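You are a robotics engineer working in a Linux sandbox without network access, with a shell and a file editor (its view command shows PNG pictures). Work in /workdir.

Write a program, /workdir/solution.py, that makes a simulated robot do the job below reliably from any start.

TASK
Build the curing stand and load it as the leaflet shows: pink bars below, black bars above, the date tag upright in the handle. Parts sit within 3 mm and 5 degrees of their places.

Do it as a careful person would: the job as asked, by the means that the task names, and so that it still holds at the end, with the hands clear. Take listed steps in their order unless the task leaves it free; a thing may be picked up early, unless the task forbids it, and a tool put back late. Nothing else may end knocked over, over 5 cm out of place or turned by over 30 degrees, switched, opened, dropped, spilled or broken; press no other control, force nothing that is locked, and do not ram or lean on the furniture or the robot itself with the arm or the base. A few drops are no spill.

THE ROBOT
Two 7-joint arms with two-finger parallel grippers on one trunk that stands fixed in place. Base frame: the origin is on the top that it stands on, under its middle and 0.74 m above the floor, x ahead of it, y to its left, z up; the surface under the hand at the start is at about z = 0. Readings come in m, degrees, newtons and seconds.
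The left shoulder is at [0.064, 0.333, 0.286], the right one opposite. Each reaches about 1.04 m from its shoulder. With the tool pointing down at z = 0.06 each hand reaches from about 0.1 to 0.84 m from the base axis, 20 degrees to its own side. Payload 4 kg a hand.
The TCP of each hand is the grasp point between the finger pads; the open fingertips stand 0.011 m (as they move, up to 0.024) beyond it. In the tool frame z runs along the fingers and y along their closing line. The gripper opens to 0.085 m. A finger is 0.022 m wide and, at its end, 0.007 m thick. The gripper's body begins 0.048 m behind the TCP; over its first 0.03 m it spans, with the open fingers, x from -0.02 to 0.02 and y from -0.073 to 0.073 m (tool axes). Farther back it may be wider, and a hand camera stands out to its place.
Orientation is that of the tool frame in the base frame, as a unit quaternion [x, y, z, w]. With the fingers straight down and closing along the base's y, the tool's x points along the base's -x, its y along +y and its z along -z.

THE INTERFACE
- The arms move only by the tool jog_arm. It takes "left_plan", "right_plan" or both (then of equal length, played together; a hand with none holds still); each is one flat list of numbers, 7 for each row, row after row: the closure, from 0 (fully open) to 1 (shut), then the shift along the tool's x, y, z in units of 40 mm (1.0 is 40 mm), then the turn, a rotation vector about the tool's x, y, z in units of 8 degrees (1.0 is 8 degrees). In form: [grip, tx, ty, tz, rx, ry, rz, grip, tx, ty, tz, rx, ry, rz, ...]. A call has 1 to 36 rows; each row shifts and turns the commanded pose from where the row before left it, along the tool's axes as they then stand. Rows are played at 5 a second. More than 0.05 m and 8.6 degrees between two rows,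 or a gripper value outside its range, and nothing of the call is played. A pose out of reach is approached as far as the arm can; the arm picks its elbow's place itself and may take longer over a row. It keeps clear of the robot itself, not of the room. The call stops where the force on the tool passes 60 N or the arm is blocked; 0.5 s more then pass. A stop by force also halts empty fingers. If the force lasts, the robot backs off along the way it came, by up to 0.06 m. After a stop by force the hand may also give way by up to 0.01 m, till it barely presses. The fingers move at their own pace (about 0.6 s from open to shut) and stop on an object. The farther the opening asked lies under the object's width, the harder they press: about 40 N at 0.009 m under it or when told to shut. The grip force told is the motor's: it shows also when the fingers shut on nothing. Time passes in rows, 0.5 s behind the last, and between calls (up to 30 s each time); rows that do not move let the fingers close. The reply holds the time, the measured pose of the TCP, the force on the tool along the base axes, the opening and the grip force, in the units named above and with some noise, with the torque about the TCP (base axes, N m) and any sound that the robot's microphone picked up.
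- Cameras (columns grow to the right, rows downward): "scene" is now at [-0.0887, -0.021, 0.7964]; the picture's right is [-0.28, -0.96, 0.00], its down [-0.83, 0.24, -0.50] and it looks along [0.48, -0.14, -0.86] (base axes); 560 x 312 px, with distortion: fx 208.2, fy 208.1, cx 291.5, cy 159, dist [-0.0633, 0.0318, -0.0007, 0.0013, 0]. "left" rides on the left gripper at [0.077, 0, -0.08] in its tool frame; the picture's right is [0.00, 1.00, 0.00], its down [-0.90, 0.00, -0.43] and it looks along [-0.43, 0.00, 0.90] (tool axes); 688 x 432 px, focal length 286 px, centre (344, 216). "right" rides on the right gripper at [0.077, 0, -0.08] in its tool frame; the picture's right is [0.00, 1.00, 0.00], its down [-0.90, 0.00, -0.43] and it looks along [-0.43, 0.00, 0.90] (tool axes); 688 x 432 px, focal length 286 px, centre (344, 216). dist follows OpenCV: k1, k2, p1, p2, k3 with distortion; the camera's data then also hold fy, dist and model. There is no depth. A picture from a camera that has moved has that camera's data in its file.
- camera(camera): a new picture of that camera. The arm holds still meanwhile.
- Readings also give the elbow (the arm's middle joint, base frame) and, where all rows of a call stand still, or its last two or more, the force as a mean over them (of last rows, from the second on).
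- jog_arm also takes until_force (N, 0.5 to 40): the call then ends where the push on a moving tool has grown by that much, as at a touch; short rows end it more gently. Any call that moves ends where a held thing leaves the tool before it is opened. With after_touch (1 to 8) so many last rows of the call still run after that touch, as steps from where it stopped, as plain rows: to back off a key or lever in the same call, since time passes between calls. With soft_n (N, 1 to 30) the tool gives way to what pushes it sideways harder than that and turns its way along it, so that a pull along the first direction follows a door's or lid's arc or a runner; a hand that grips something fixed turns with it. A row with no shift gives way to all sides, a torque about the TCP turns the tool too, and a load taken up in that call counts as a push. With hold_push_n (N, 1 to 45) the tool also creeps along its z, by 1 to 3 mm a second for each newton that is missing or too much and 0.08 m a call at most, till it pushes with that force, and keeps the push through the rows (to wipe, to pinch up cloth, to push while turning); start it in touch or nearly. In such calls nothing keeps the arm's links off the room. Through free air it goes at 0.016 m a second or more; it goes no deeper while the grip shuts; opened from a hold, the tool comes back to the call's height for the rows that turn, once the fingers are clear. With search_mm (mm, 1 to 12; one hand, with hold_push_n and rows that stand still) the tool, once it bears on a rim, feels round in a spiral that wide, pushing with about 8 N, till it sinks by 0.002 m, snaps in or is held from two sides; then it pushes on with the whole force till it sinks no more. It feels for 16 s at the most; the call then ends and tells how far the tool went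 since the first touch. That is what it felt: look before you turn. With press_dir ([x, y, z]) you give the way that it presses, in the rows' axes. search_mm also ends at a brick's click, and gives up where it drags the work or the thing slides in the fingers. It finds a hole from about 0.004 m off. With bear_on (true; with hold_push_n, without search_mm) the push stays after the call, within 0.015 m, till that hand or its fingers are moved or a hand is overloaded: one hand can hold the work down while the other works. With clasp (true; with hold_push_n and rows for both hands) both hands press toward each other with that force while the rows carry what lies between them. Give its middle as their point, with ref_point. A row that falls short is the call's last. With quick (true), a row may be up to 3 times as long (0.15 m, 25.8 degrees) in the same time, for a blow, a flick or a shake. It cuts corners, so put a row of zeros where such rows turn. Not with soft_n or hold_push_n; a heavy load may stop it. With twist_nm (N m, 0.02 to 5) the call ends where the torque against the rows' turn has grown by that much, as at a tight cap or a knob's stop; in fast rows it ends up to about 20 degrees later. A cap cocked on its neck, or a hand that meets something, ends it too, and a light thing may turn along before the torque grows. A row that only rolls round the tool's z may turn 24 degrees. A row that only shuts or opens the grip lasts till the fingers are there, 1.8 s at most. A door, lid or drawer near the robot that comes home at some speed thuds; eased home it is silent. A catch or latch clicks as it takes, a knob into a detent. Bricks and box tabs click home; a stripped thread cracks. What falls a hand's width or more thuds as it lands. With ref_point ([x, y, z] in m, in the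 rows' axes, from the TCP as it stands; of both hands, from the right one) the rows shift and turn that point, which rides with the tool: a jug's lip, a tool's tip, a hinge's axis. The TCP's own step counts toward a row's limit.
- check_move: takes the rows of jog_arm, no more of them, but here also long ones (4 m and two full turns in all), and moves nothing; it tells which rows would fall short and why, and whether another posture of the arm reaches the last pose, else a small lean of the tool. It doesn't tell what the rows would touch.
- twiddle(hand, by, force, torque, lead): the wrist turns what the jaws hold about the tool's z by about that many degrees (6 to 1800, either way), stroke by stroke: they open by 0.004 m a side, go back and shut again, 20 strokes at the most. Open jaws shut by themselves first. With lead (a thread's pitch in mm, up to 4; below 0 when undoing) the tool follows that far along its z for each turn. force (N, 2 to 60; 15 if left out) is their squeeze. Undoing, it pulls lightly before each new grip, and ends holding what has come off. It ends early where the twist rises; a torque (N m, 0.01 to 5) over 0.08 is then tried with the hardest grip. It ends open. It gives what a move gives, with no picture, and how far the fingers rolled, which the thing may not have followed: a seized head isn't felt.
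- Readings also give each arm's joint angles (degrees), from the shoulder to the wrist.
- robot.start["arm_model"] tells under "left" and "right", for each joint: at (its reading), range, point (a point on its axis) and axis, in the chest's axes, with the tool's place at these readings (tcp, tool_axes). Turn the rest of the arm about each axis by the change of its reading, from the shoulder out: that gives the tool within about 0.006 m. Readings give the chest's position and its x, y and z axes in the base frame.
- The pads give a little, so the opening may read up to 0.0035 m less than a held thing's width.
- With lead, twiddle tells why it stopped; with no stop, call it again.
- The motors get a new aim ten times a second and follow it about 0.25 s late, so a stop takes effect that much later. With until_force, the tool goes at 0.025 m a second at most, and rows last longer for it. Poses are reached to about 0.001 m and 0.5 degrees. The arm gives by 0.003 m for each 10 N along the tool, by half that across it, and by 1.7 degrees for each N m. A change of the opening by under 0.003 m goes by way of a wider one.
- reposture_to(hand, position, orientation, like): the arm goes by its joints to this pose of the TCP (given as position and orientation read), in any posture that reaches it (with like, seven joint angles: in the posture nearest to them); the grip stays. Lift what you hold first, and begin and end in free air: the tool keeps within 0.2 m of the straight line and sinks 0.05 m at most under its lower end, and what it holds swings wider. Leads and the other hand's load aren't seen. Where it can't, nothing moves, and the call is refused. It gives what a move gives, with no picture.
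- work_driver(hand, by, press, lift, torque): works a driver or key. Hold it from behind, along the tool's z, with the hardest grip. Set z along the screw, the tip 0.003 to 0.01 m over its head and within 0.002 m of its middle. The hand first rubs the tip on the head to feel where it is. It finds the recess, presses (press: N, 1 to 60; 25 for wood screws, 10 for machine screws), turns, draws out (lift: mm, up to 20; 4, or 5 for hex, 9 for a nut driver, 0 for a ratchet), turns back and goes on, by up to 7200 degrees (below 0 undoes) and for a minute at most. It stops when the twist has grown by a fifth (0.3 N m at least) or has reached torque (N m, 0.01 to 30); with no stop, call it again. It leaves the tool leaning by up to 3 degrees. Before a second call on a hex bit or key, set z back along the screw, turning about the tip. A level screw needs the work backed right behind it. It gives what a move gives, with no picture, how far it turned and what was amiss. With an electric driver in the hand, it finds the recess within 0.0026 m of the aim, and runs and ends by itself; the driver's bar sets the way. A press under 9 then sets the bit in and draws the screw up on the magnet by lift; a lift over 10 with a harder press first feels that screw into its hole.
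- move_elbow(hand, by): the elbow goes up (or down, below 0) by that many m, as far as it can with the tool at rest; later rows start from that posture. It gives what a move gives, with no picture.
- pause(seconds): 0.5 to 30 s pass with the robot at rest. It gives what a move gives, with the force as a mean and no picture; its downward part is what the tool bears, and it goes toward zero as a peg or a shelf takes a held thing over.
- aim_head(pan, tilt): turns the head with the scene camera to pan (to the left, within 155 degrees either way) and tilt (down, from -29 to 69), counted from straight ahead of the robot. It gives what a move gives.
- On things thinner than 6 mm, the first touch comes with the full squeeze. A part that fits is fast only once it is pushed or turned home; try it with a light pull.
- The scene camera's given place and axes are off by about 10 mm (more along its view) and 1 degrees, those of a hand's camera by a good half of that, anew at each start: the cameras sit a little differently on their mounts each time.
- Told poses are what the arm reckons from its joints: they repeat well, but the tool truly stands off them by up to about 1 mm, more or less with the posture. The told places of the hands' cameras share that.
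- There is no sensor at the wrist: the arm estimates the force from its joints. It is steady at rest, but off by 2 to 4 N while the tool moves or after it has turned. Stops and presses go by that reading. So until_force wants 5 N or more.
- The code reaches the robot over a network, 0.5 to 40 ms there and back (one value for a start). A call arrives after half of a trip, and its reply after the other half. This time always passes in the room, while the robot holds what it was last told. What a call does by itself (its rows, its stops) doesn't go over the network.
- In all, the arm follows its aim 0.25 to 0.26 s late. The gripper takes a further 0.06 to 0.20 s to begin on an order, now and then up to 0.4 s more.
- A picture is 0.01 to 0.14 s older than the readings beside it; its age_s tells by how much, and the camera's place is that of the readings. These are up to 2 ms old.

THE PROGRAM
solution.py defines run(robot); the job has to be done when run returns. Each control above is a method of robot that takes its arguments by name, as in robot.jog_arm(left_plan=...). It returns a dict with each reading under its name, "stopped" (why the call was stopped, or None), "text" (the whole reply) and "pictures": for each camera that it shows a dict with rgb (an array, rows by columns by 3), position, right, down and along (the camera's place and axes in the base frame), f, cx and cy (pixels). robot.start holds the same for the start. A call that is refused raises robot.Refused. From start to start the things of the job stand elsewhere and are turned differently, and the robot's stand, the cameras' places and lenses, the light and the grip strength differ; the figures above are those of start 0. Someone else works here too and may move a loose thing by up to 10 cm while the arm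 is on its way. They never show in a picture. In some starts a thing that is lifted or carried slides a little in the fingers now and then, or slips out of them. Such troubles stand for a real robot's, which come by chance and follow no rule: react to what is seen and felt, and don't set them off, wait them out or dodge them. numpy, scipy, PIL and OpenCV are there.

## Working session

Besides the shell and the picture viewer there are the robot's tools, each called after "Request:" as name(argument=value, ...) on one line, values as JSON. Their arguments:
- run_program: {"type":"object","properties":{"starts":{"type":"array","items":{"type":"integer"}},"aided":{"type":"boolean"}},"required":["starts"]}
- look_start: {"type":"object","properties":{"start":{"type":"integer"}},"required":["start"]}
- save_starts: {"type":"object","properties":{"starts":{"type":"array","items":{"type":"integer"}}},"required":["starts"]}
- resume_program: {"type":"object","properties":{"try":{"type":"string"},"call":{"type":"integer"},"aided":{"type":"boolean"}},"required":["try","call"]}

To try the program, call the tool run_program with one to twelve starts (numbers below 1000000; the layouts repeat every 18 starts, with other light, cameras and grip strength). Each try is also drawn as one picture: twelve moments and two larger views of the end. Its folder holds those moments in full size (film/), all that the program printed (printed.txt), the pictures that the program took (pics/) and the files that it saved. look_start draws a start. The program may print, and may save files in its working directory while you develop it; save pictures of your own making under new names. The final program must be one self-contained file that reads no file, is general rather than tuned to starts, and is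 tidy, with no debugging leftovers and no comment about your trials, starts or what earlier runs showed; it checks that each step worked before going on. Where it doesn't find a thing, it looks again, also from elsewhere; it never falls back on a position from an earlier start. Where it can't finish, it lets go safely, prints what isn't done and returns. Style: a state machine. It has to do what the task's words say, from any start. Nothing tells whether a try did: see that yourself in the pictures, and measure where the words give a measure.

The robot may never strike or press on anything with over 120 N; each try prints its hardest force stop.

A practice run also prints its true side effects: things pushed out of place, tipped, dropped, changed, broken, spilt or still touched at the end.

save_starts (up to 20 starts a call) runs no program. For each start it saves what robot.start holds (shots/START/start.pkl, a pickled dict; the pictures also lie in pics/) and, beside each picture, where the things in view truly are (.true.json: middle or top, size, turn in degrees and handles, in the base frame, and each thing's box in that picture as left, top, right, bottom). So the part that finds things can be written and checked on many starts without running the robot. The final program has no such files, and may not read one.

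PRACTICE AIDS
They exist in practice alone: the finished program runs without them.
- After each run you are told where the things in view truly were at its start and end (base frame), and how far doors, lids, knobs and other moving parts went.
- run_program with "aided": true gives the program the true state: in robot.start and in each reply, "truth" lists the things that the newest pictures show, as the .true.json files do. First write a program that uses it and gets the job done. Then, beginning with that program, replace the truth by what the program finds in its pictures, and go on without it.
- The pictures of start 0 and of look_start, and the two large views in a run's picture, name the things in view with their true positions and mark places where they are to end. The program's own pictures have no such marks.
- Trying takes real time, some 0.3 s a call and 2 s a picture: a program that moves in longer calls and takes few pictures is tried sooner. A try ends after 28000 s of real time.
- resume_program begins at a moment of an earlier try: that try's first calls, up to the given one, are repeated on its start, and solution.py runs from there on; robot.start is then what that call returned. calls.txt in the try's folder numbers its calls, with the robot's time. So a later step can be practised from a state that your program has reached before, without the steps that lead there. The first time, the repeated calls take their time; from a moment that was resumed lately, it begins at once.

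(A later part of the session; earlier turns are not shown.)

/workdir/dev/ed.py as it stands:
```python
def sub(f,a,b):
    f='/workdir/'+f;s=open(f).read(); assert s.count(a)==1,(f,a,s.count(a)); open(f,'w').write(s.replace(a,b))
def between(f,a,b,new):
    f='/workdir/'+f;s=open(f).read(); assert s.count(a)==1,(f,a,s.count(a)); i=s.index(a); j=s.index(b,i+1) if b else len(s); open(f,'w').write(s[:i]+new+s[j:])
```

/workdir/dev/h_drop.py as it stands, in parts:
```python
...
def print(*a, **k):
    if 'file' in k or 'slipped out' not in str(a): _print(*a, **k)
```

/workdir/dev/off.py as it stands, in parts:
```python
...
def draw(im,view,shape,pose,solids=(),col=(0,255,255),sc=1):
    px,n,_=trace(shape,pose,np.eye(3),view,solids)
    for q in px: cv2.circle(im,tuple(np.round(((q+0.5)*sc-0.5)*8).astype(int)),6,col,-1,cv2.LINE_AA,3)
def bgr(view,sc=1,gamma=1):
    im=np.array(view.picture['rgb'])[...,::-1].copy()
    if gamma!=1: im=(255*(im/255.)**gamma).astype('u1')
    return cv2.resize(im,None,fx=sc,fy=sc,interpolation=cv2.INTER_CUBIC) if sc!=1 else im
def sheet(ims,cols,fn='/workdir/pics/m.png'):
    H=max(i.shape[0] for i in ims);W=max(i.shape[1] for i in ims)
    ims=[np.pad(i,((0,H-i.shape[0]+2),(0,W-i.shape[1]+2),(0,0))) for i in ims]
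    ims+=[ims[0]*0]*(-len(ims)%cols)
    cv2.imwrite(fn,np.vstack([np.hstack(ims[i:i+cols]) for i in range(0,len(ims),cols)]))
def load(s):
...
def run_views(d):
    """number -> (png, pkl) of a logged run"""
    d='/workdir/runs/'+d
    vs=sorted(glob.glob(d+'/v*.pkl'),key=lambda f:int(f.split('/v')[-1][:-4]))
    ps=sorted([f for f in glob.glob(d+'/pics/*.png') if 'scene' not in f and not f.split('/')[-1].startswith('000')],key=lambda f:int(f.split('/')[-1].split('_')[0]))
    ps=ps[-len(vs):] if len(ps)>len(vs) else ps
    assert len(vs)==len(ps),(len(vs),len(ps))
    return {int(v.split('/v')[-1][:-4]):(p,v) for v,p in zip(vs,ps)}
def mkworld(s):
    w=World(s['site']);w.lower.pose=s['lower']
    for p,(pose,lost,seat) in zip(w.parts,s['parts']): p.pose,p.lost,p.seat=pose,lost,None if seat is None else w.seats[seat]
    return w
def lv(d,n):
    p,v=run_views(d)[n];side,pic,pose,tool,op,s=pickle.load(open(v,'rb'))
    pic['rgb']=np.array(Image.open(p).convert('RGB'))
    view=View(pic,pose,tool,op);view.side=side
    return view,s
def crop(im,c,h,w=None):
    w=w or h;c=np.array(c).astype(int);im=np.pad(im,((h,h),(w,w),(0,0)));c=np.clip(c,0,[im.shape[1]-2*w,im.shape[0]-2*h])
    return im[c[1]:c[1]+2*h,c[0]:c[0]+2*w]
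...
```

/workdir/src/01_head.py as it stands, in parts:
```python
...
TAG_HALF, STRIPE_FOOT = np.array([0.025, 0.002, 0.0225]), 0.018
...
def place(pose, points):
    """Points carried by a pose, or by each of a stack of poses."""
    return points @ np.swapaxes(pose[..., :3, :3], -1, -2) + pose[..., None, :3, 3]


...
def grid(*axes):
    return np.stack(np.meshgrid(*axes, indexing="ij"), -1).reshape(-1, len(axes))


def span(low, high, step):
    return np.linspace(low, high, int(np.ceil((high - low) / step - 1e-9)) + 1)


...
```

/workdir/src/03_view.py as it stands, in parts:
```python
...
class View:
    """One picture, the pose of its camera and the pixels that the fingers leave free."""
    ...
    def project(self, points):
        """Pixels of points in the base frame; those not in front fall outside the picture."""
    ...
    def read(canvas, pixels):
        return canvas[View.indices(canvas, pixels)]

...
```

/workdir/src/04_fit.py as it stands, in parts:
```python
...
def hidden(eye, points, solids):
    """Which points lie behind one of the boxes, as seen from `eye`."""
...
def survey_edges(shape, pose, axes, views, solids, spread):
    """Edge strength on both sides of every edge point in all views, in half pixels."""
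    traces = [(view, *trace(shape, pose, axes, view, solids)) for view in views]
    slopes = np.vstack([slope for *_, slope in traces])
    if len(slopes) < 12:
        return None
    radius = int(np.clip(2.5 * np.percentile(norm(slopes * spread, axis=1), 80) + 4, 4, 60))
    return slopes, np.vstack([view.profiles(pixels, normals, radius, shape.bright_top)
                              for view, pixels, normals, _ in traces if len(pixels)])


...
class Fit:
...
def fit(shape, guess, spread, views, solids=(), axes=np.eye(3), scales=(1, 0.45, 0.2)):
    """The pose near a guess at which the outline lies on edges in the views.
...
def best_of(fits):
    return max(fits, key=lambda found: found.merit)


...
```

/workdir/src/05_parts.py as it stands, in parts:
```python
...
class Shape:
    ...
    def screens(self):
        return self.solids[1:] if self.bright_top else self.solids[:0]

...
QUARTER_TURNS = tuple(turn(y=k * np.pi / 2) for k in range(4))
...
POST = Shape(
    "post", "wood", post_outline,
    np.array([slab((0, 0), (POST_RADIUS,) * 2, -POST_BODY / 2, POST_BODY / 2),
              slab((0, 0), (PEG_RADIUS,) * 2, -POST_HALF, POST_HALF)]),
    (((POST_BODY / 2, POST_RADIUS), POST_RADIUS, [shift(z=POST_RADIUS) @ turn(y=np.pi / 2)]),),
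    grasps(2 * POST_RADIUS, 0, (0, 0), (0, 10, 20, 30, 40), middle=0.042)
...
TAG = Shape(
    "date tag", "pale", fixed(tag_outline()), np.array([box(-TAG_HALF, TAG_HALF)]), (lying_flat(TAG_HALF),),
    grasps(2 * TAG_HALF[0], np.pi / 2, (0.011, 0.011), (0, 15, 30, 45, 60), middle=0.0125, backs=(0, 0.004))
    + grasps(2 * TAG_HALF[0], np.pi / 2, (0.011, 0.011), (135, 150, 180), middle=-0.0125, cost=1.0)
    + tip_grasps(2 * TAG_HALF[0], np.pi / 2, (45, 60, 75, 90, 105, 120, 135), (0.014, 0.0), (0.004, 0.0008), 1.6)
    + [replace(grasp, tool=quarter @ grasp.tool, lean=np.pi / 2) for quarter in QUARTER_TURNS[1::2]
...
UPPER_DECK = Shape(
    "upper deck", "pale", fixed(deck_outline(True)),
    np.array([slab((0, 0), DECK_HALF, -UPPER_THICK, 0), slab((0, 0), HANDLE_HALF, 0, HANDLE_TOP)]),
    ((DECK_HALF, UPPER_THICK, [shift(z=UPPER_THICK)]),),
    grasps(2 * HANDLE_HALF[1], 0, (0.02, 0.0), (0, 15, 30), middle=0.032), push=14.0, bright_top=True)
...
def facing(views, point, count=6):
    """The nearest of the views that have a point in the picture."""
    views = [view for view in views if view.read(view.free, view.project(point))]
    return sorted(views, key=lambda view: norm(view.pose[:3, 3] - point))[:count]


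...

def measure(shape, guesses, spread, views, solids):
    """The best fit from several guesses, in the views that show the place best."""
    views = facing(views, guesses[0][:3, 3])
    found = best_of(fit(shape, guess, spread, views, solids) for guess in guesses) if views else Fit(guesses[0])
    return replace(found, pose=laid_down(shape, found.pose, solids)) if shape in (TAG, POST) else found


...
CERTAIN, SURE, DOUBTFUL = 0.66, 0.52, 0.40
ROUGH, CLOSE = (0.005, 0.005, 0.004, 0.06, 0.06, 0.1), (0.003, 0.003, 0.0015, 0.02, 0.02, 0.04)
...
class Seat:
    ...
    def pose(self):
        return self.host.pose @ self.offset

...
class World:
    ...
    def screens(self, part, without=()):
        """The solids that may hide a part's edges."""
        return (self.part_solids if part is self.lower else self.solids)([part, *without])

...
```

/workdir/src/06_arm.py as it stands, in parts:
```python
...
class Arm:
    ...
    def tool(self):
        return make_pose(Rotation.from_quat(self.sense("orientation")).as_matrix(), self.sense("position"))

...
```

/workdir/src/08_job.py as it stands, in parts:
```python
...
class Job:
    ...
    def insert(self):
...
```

```bash
cd /workdir && f() { grep -v "  err\| look" | sed 's/ J=\[[^]]*\]//; s/jog_arm //; s/ sig .* at / at /; s/STOP stopped in.*/STOP/' | cut -c1-135; }; awk '/#500 /{p=1} /#533 /{exit} p' runs/038_start20/log.txt | f | grep -v "fit0\|fit lower" | head -48; cd dev; cat > t_x.py <<'E'
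from off import *
ims=[]
for d,n in (('038_start25',344),('038_start21',216)):
    v,s=lv(d,n); im=bgr(v,1,0.8); pose=s['parts'][s['part']][0]; draw(im,v,POST,pose); ims.append(cv2.resize(im,None,fx=0.7,fy=0.7,interpolation=cv2.INTER_AREA))
R=run_views('038_start20'); ks=[k for k in R if 505<k<535]; print(ks)
for n in ks[1:5]:
    v,s=lv('038_start20',n); im=bgr(v,2,0.8); pose=v.tool@s['held'] if s['held'] is not None else s['parts'][1][0]; draw(im,v,TAG,pose,sc=2)
    w=mkworld(s); draw(im,v,UPPER_DECK,w.upper.pose,col=(0,0,255),sc=2)
    im=crop(im,2*v.project(pose[:3,3]),150,240).copy(); cv2.putText(im,str(n),(5,15),0,0.5,(0,255,255),1); ims.append(im)
sheet(ims,3)
E
python3 t_x.py
```

```text
   #500 905s l rows=1  p=[ 249.4 -177.4  135.6] F=[2. 0. 0.] w=84.8 g=0
   #501 907s move_elbow l rows=0 {'by': 0.2} p=[ 249.4 -177.3  135.6] F=[ 1.  1. -1.] w=84.8 g=0
      text ['left hand out of reach, approached as far as the arm can: row 1']
      fit date tag s=0.65 n=111 d [-0.75  0.39 -0.29  0.   -0.1  -0.01] at [ 248.48 -176.7    35.92]
GRASP (#502)
   #503 908s l rows=6  p=[ 248.3 -177.6  135.7] F=[0. 1. 0.] w=84.8 g=0
   #504 910s l rows=3  p=[ 248.3 -177.6  135.7] F=[1. 1. 0.] w=71.9 g=0
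   #505 911s l rows=5  p=[ 248.9 -177.6   82.5] F=[2. 1. 0.] w=71.9 g=0
   #506 913s l rows=5 {'until_force': 12} p=[ 248.5 -176.5   63.9] F=[ 1. -0. -2.] w=71.9 g=0
   #507 914s l rows=3  p=[ 248.5 -176.5   64. ] F=[ 1.  0. -1.] w=50.2 g=38
      fit date tag s=0.59 n=75 d [ 0.26  0.08 -0.14 -0.04  0.96  0.02] at [ 248.19 -176.54   36.06]
   #509 916s l rows=7  p=[ 248.2 -176.    93.3] F=[ 0.  0. -1.] w=50.2 g=37
CARRY (#509)
   #510 921s l rows=20  p=[442.8  68.8 283.7] F=[-0.  1.  0.] w=50.2 g=38
ALIGN (#510)
      fit date tag s=0.55 n=107 d [-0.45 -0.07 -2.2   0.01 -1.2   0.02] at [442.75  69.67 257.98]
      fit date tag s=0.44 n=113 d [ 9.56 -0.01  5.49 -0.02  4.32  0.03] at [442.69  71.96 252.63]
      fit date tag s=0.45 n=111 d [ 5.12 -0.02  2.92 -0.    0.17  0.03] at [442.71  72.17 254.91]
      fit date tag s=0.45 n=111 d [ 0.84 -0.02  3.4   0.04 -8.22  0.01] at [442.71  72.27 254.78]
      fit date tag s=0.41 n=126 d [-0.52  0.01 -1.18 -0.    1.04  0.02] at [442.74  82.15 247.53]
      fit date tag s=0.50 n=129 d [-0.2  -0.    0.64 -0.03 -1.33  0.03] at [442.71  77.7  245.31]
      fit date tag s=0.44 n=127 d [-4.96  0.03 -1.03 -0.02 -4.85  0.06] at [442.69  78.24 247.34]
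      fit date tag s=0.61 n=106 d [-2.63  0.09 -2.05 -0.03  6.33 -0.  ] at [442.58  67.97 260.08]
      fit date tag s=0.55 n=103 d [-6.28 -0.02 -3.02 -0.01 -2.41  0.01] at [442.69  67.44 260.75]
      fit date tag s=0.40 n=127 d [ 5.64  0.01  5.03  0.02 -3.3  -0.05] at [442.54  51.52 252.68]
      fit date tag s=0.44 n=146 d [ 6.35  0.03  4.35  0.05 -3.86 -0.05] at [442.56  59.41 241.48]
      fit date tag s=0.40 n=148 d [ 7.95  0.01  4.33  0.   -2.8  -0.03] at [442.54  53.64 241.07]
      fit date tag s=0.39 n=144 d [ 4.56 -0.06  3.54  0.   -3.24 -0.03] at [442.6   52.84 242.19]
  !! held date tag True #511 [ 1.2  0.1 -4.3 -0.  -2.3  0. ]
      fit upper deck s=0.77 n=191 d [ 0.04 -0.09  0.    0.03 -0.02  0.03] at [442.42  70.15 145.97]
   #512 923s l rows=6  p=[443.6  70.5 244.9] F=[ 0.  3. -0.] w=50.2 g=37
      fit date tag s=0.65 n=107 d [-0.99 -0.09  1.67  0.01 -0.08  0.03] at [443.43  69.63 219.64]
      fit upper deck s=0.71 n=127 d [ 0.17 -0.01 -0.04  0.02 -0.01  0.01] at [442.6   70.15 145.92]
INSERT (#513)
   #514 924s l rows=3 {'until_force': 8.0} p=[442.3  70.6 241.4] F=[ 0. -1.  1.] w=50.2 g=38
   #515 925s l rows=3 {'until_force': 8.0} p=[442.3  70.6 239.2] F=[-0. -1. -1.] w=50.2 g=38
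   #516 926s l rows=3 {'until_force': 8.0} p=[442.4  70.5 236.8] F=[-1.  1. -0.] w=50.2 g=37
   #517 928s l rows=9 {'until_force': 8.0} p=[441.7  70.7 226.9] F=[ 1. -1.  2.] w=50.2 g=38 STOP
   #518 930s l rows=6  p=[443.2  70.8 253.9] F=[ 0. -0.  0.] w=50.2 g=37
  left MISS
ALIGN (#518)
      fit date tag s=0.65 n=107 d [ 0.12 -0.08 -0.25 -0.02 -0.29  0.07] at [443.14  70.3  228.37]
      fit upper deck s=0.74 n=166 d [ 0.13  0.03 -0.08  0.04 -0.01  0.01] at [442.73  70.18 145.84]
   #520 932s l rows=5  p=[443.3  70.8 245.8] F=[0. 0. 0.] w=50.2 g=38
      fit date tag s=0.66 n=107 d [-0.01 -0.01  0.11 -0.01  0.18  0.01] at [443.24  70.09 220.16]
      fit upper deck s=0.73 n=129 d [-0.2  -0.04  0.17  0.01 -0.   -0.01] at [442.52  70.14 146.01]
INSERT (#521)
   #522 933s l rows=3 {'until_force': 8.0} p=[442.2  71.8 241.8] F=[ 1. -0. -0.] w=50.2 g=38
[508, 511, 513, 519, 521, 527, 529]
```

View /workdir/pics/m.png

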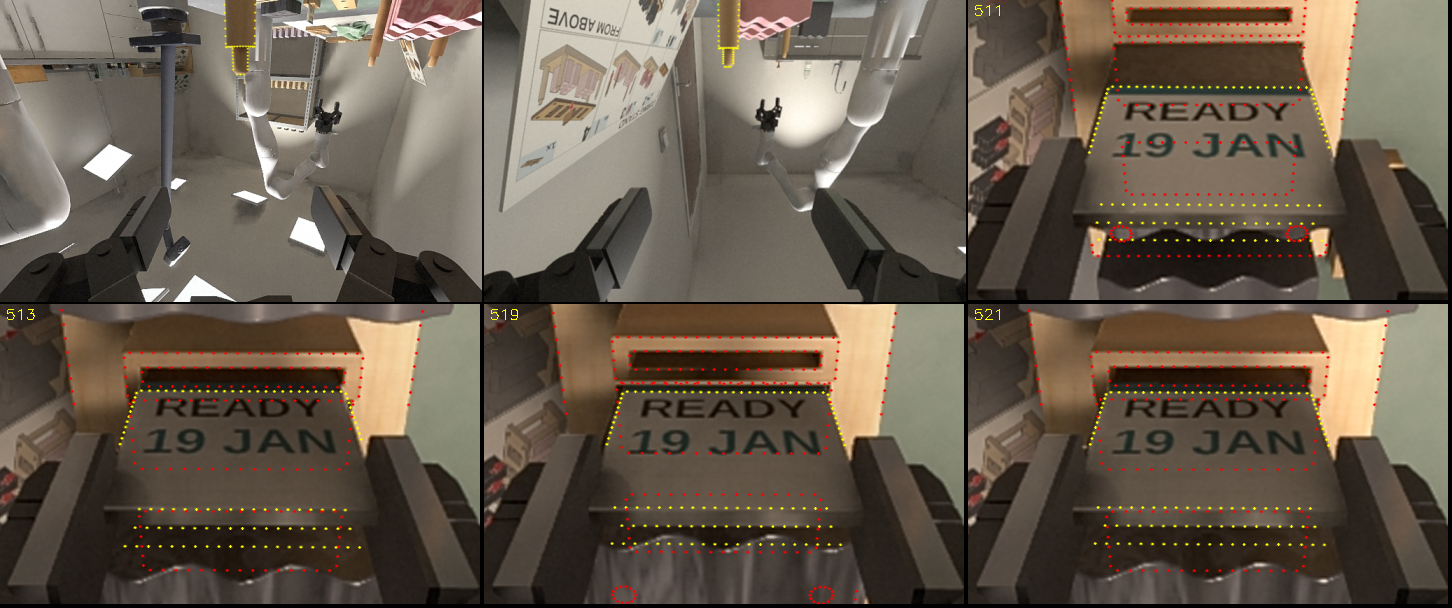

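```bash
cd /workdir && python3 - <<'E'
import sys; sys.path.insert(0,'dev')
from ed import *
P='src/05_parts.py'
sub(P,'''def measure(shape, guesses, spread, views, solids):
    """The best fit from several guesses, in the views that show the place best."""
    views = facing(views, guesses[0][:3, 3])
    found = best_of(fit(shape, guess, spread, views, solids) for guess in guesses) if views else Fit(guesses[0])
''','''def stripe_votes(pose, view, solids):
    """For each quarter turn of the tag, how far the blue stripe shows along its top (above 0) or is missing there."""
    eye = view.pose[:3, 3]
    own_eye = (eye - pose[:3, 3]) @ pose[:3, :3]
    band = grid(span(-0.02, 0.02, 0.002), [np.sign(own_eye[1]) * TAG_HALF[1]], [(STRIPE_FOOT + TAG_HALF[2]) / 2])
    points = place(pose @ np.array(QUARTER_TURNS), np.vstack([band, band * (1, 1, 0.7)]))
    pixels = view.project(points)
    seen = (view.read(view.free, pixels) > 0) & ~hidden(eye, points.reshape(-1, 3), solids).reshape(4, -1)
    if not seen.any():
        return np.zeros(4)
    red, _, blue = np.moveaxis(np.log(view.read(view.rgb, pixels) + 6.0), -1, 0)
    blueness = np.clip((blue - red - np.percentile((blue - red)[seen], 35)) / 0.3, 0, 1)
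    clarity = min(0.15 * abs(own_eye[1]) / (own_eye @ own_eye), 0.6)
    return clarity * (seen * (blueness - 0.4))[:, :len(band)].mean(1)


def measure(shape, guesses, spread, views, solids):
    """The best fit from several guesses, in the views that show the place best."""
    views = facing(views, guesses[0][:3, 3])
    found = best_of(fit(shape, guess, spread, views, solids) for guess in guesses)
    if shape is TAG and found.support > DOUBTFUL:
        votes = sum(stripe_votes(found.pose, view, solids) for view in views)
        if votes.max() > votes[0] + 0.1:
            found = fit(shape, found.pose @ QUARTER_TURNS[votes.argmax()], CLOSE, views, solids)
''')
sub('src/04_fit.py','''    slopes = np.vstack([slope for *_, slope in traces])
    if len(slopes) < 12:''','''    slopes = np.vstack([np.zeros((0, 6)), *[slope for *_, slope in traces]])
    if len(slopes) < 12:''')
E
cd dev; cat > t_stripe.py <<'E'
from off import *
import os
rows=[]
for d in sorted(os.listdir('/workdir/runs')):
    if int(d[:3])<int(sys.argv[1]) or int(d[:3])>int(sys.argv[2]) or not glob.glob('/workdir/runs/'+d+'/v*.pkl'): continue
    try: R=run_views(d)
    except AssertionError: continue
    k=0
    for n,(p,vf) in R.items():
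        side,pic,pose,tool,op,s=pickle.load(open(vf,'rb'))
        if not s or s['parts'][1][1] or (s['part']==1 and s['held'] is not None): continue
        P=s['parts'][1][0]
        if norm(P[:3,3]-pose[:3,3])>(0.36 if s['part']==1 else 0.25): continue
        pic['rgb']=np.array(Image.open(p).convert('RGB')); v=View(pic,pose,tool,op)
        if not facing([v],P[:3,3]): continue
        w=mkworld(s); so=w.screens(w.parts[1]); f=fit(TAG,P,CLOSE,[v],so)
        if f.support<0.4: continue
        vo=stripe_votes(f.pose,v,so); fl=fit(TAG,f.pose@QUARTER_TURNS[2],CLOSE,[v],so); v2=stripe_votes(fl.pose,v,so)
        rows.append((d,n,f.pose,vo,v2,f.support,fl.support))
pickle.dump(rows,open('/tmp/stripe%s.pkl'%sys.argv[1],'wb'))
E
(python3 t_stripe.py 24 32 & python3 t_stripe.py 33 38; wait); python3 - <<'E'
import pickle,numpy as np
np.set_printoptions(precision=2,suppress=True)
R=pickle.load(open('/tmp/stripe24.pkl','rb'))+pickle.load(open('/tmp/stripe33.pkl','rb'))
m=np.array([r[3][0]-r[3][1:].max() for r in R]); m2=np.array([r[4][2]-r[4][0] for r in R])
print(len(R),np.percentile(m,[1,5,25,50,75]),np.percentile(m2,[1,5,25,50,75]),(m2<0.1).mean(), 'edges prefer flipped',np.mean([r[6]>r[5] for r in R]))
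for r,x in zip(R,m):
    if x<-0.03: print(r[0],r[1],np.round(1000*r[2][:3,3]),r[2][2,:3],r[3],'%.2f %.2f'%r[5:])
E
```

```text
393 [-0.16 -0.05  0.    0.14  0.25] [-0.29 -0.08 -0.    0.12  0.24] 0.44783715012722647 edges prefer flipped 0.49872773536895676
025_start2 1264 [ 250. -176.   36.] [0. 0. 1.] [-0.04 -0.06  0.   -0.06] 0.63 0.78
031_start4 1065 [182. -50.  23.] [-0.  0.  1.] [-0.11 -0.07  0.15 -0.07] 0.73 0.89
031_start4 1094 [443.  69. 196.] [ 0. -0.  1.] [-0.12 -0.11  0.   -0.12] 0.67 0.81
031_start4 1098 [443.  69. 196.] [ 0. -0.  1.] [-0.08 -0.06  0.   -0.07] 0.65 0.84
031_start4 1100 [443.  70. 196.] [0. 0. 1.] [-0.12 -0.1   0.   -0.1 ] 0.63 0.80
032_start37 215 [ 250. -278.   36.] [ 0. -0.  1.] [-0.04 -0.04  0.   -0.04] 0.63 0.80
032_start37 540 [442. -30. 196.] [-0.  0.  1.] [-0.08 -0.01  0.    0.01] 0.63 0.79
032_start38 443 [443.  70. 197.] [-0. -0.  1.] [-0.09 -0.01  0.    0.01] 0.63 0.80
032_start38 446 [443.  70. 197.] [ 0. -0.  1.] [-0.12  0.05  0.    0.01] 0.61 0.78
032_start39 553 [441.  69. 196.] [ 0. -0.  1.] [-0.06 -0.07  0.   -0.06] 0.63 0.81
032_start42 472 [393. -78. 196.] [ 0.   -0.01  1.  ] [-0.04 -0.07  0.   -0.06] 0.65 0.80
032_start43 445 [441.  21. 196.] [-0. -0.  1.] [-0.05 -0.06  0.   -0.05] 0.64 0.81
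033_start14 736 [442.  21. 196.] [ 0. -0.  1.] [-0.08  0.    0.    0.03] 0.66 0.84
033_start16 128 [ 250. -227.   35.] [-0.  0.  1.] [-0.03 -0.03  0.   -0.02] 0.57 0.70
033_start9 488 [ 249. -278.   35.] [ 0. -0.  1.] [-0.05 -0.03  0.   -0.03] 0.56 0.74
034_start16 660 [ 250. -227.   35.] [-0.  0.  1.] [-0.06 -0.07  0.   -0.07] 0.71 0.85
036_start13 775 [392.  21. 196.] [ 0. -0.  1.] [-0.06 -0.04  0.   -0.03] 0.61 0.77
037_start47 455 [ 250. -178.   35.] [-0.    0.01  1.  ] [-0.06 -0.07  0.   -0.08] 0.78 0.77
037_start47 480 [443.  70. 196.] [ 0. -0.  1.] [-0.09 -0.04  0.   -0.05] 0.59 0.75
037_start48 199 [ 250. -277.   35.] [-0.  0.  1.] [-0.04 -0.03  0.   -0.04] 0.63 0.80
037_start48 375 [ 249. -277.   35.] [0. 0. 1.] [-0.03 -0.06  0.   -0.07] 0.74 0.78
037_start51 409 [442.  70. 196.] [ 0. -0.  1.] [-0.05 -0.06  0.   -0.06] 0.60 0.76
037_start52 523 [442.  19. 196.] [0. 0. 1.] [-0.05 -0.04  0.   -0.02] 0.65 0.82
037_start54 481 [ 392. -131.  196.] [-0. -0.  1.] [-0.04 -0.01  0.   -0.01] 0.59 0.76
037_start54 483 [ 391. -131.  196.] [-0. -0.  1.] [-0.06 -0.07  0.   -0.06] 0.61 0.76
038_start20 461 [423. 549.   3.] [-0.  1. -0.] [-0.23 -0.17  0.22 -0.17] 0.67 0.93
038_start20 463 [418. 552.   1.] [ 0.    1.   -0.01] [-0.24 -0.08 -0.08 -0.21] 0.61 0.72
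038_start20 465 [417. 553.   3.] [ 0. -1. -0.] [-0.24 -0.21 -0.07 -0.07] 0.59 0.81
038_start20 502 [ 248. -177.   36.] [-0.  0.  1.] [-0.12 -0.08  0.   -0.1 ] 0.65 0.84
038_start26 782 [443. -29. 196.] [ 0. -0.  1.] [-0.08  0.02  0.    0.04] 0.68 0.87
```

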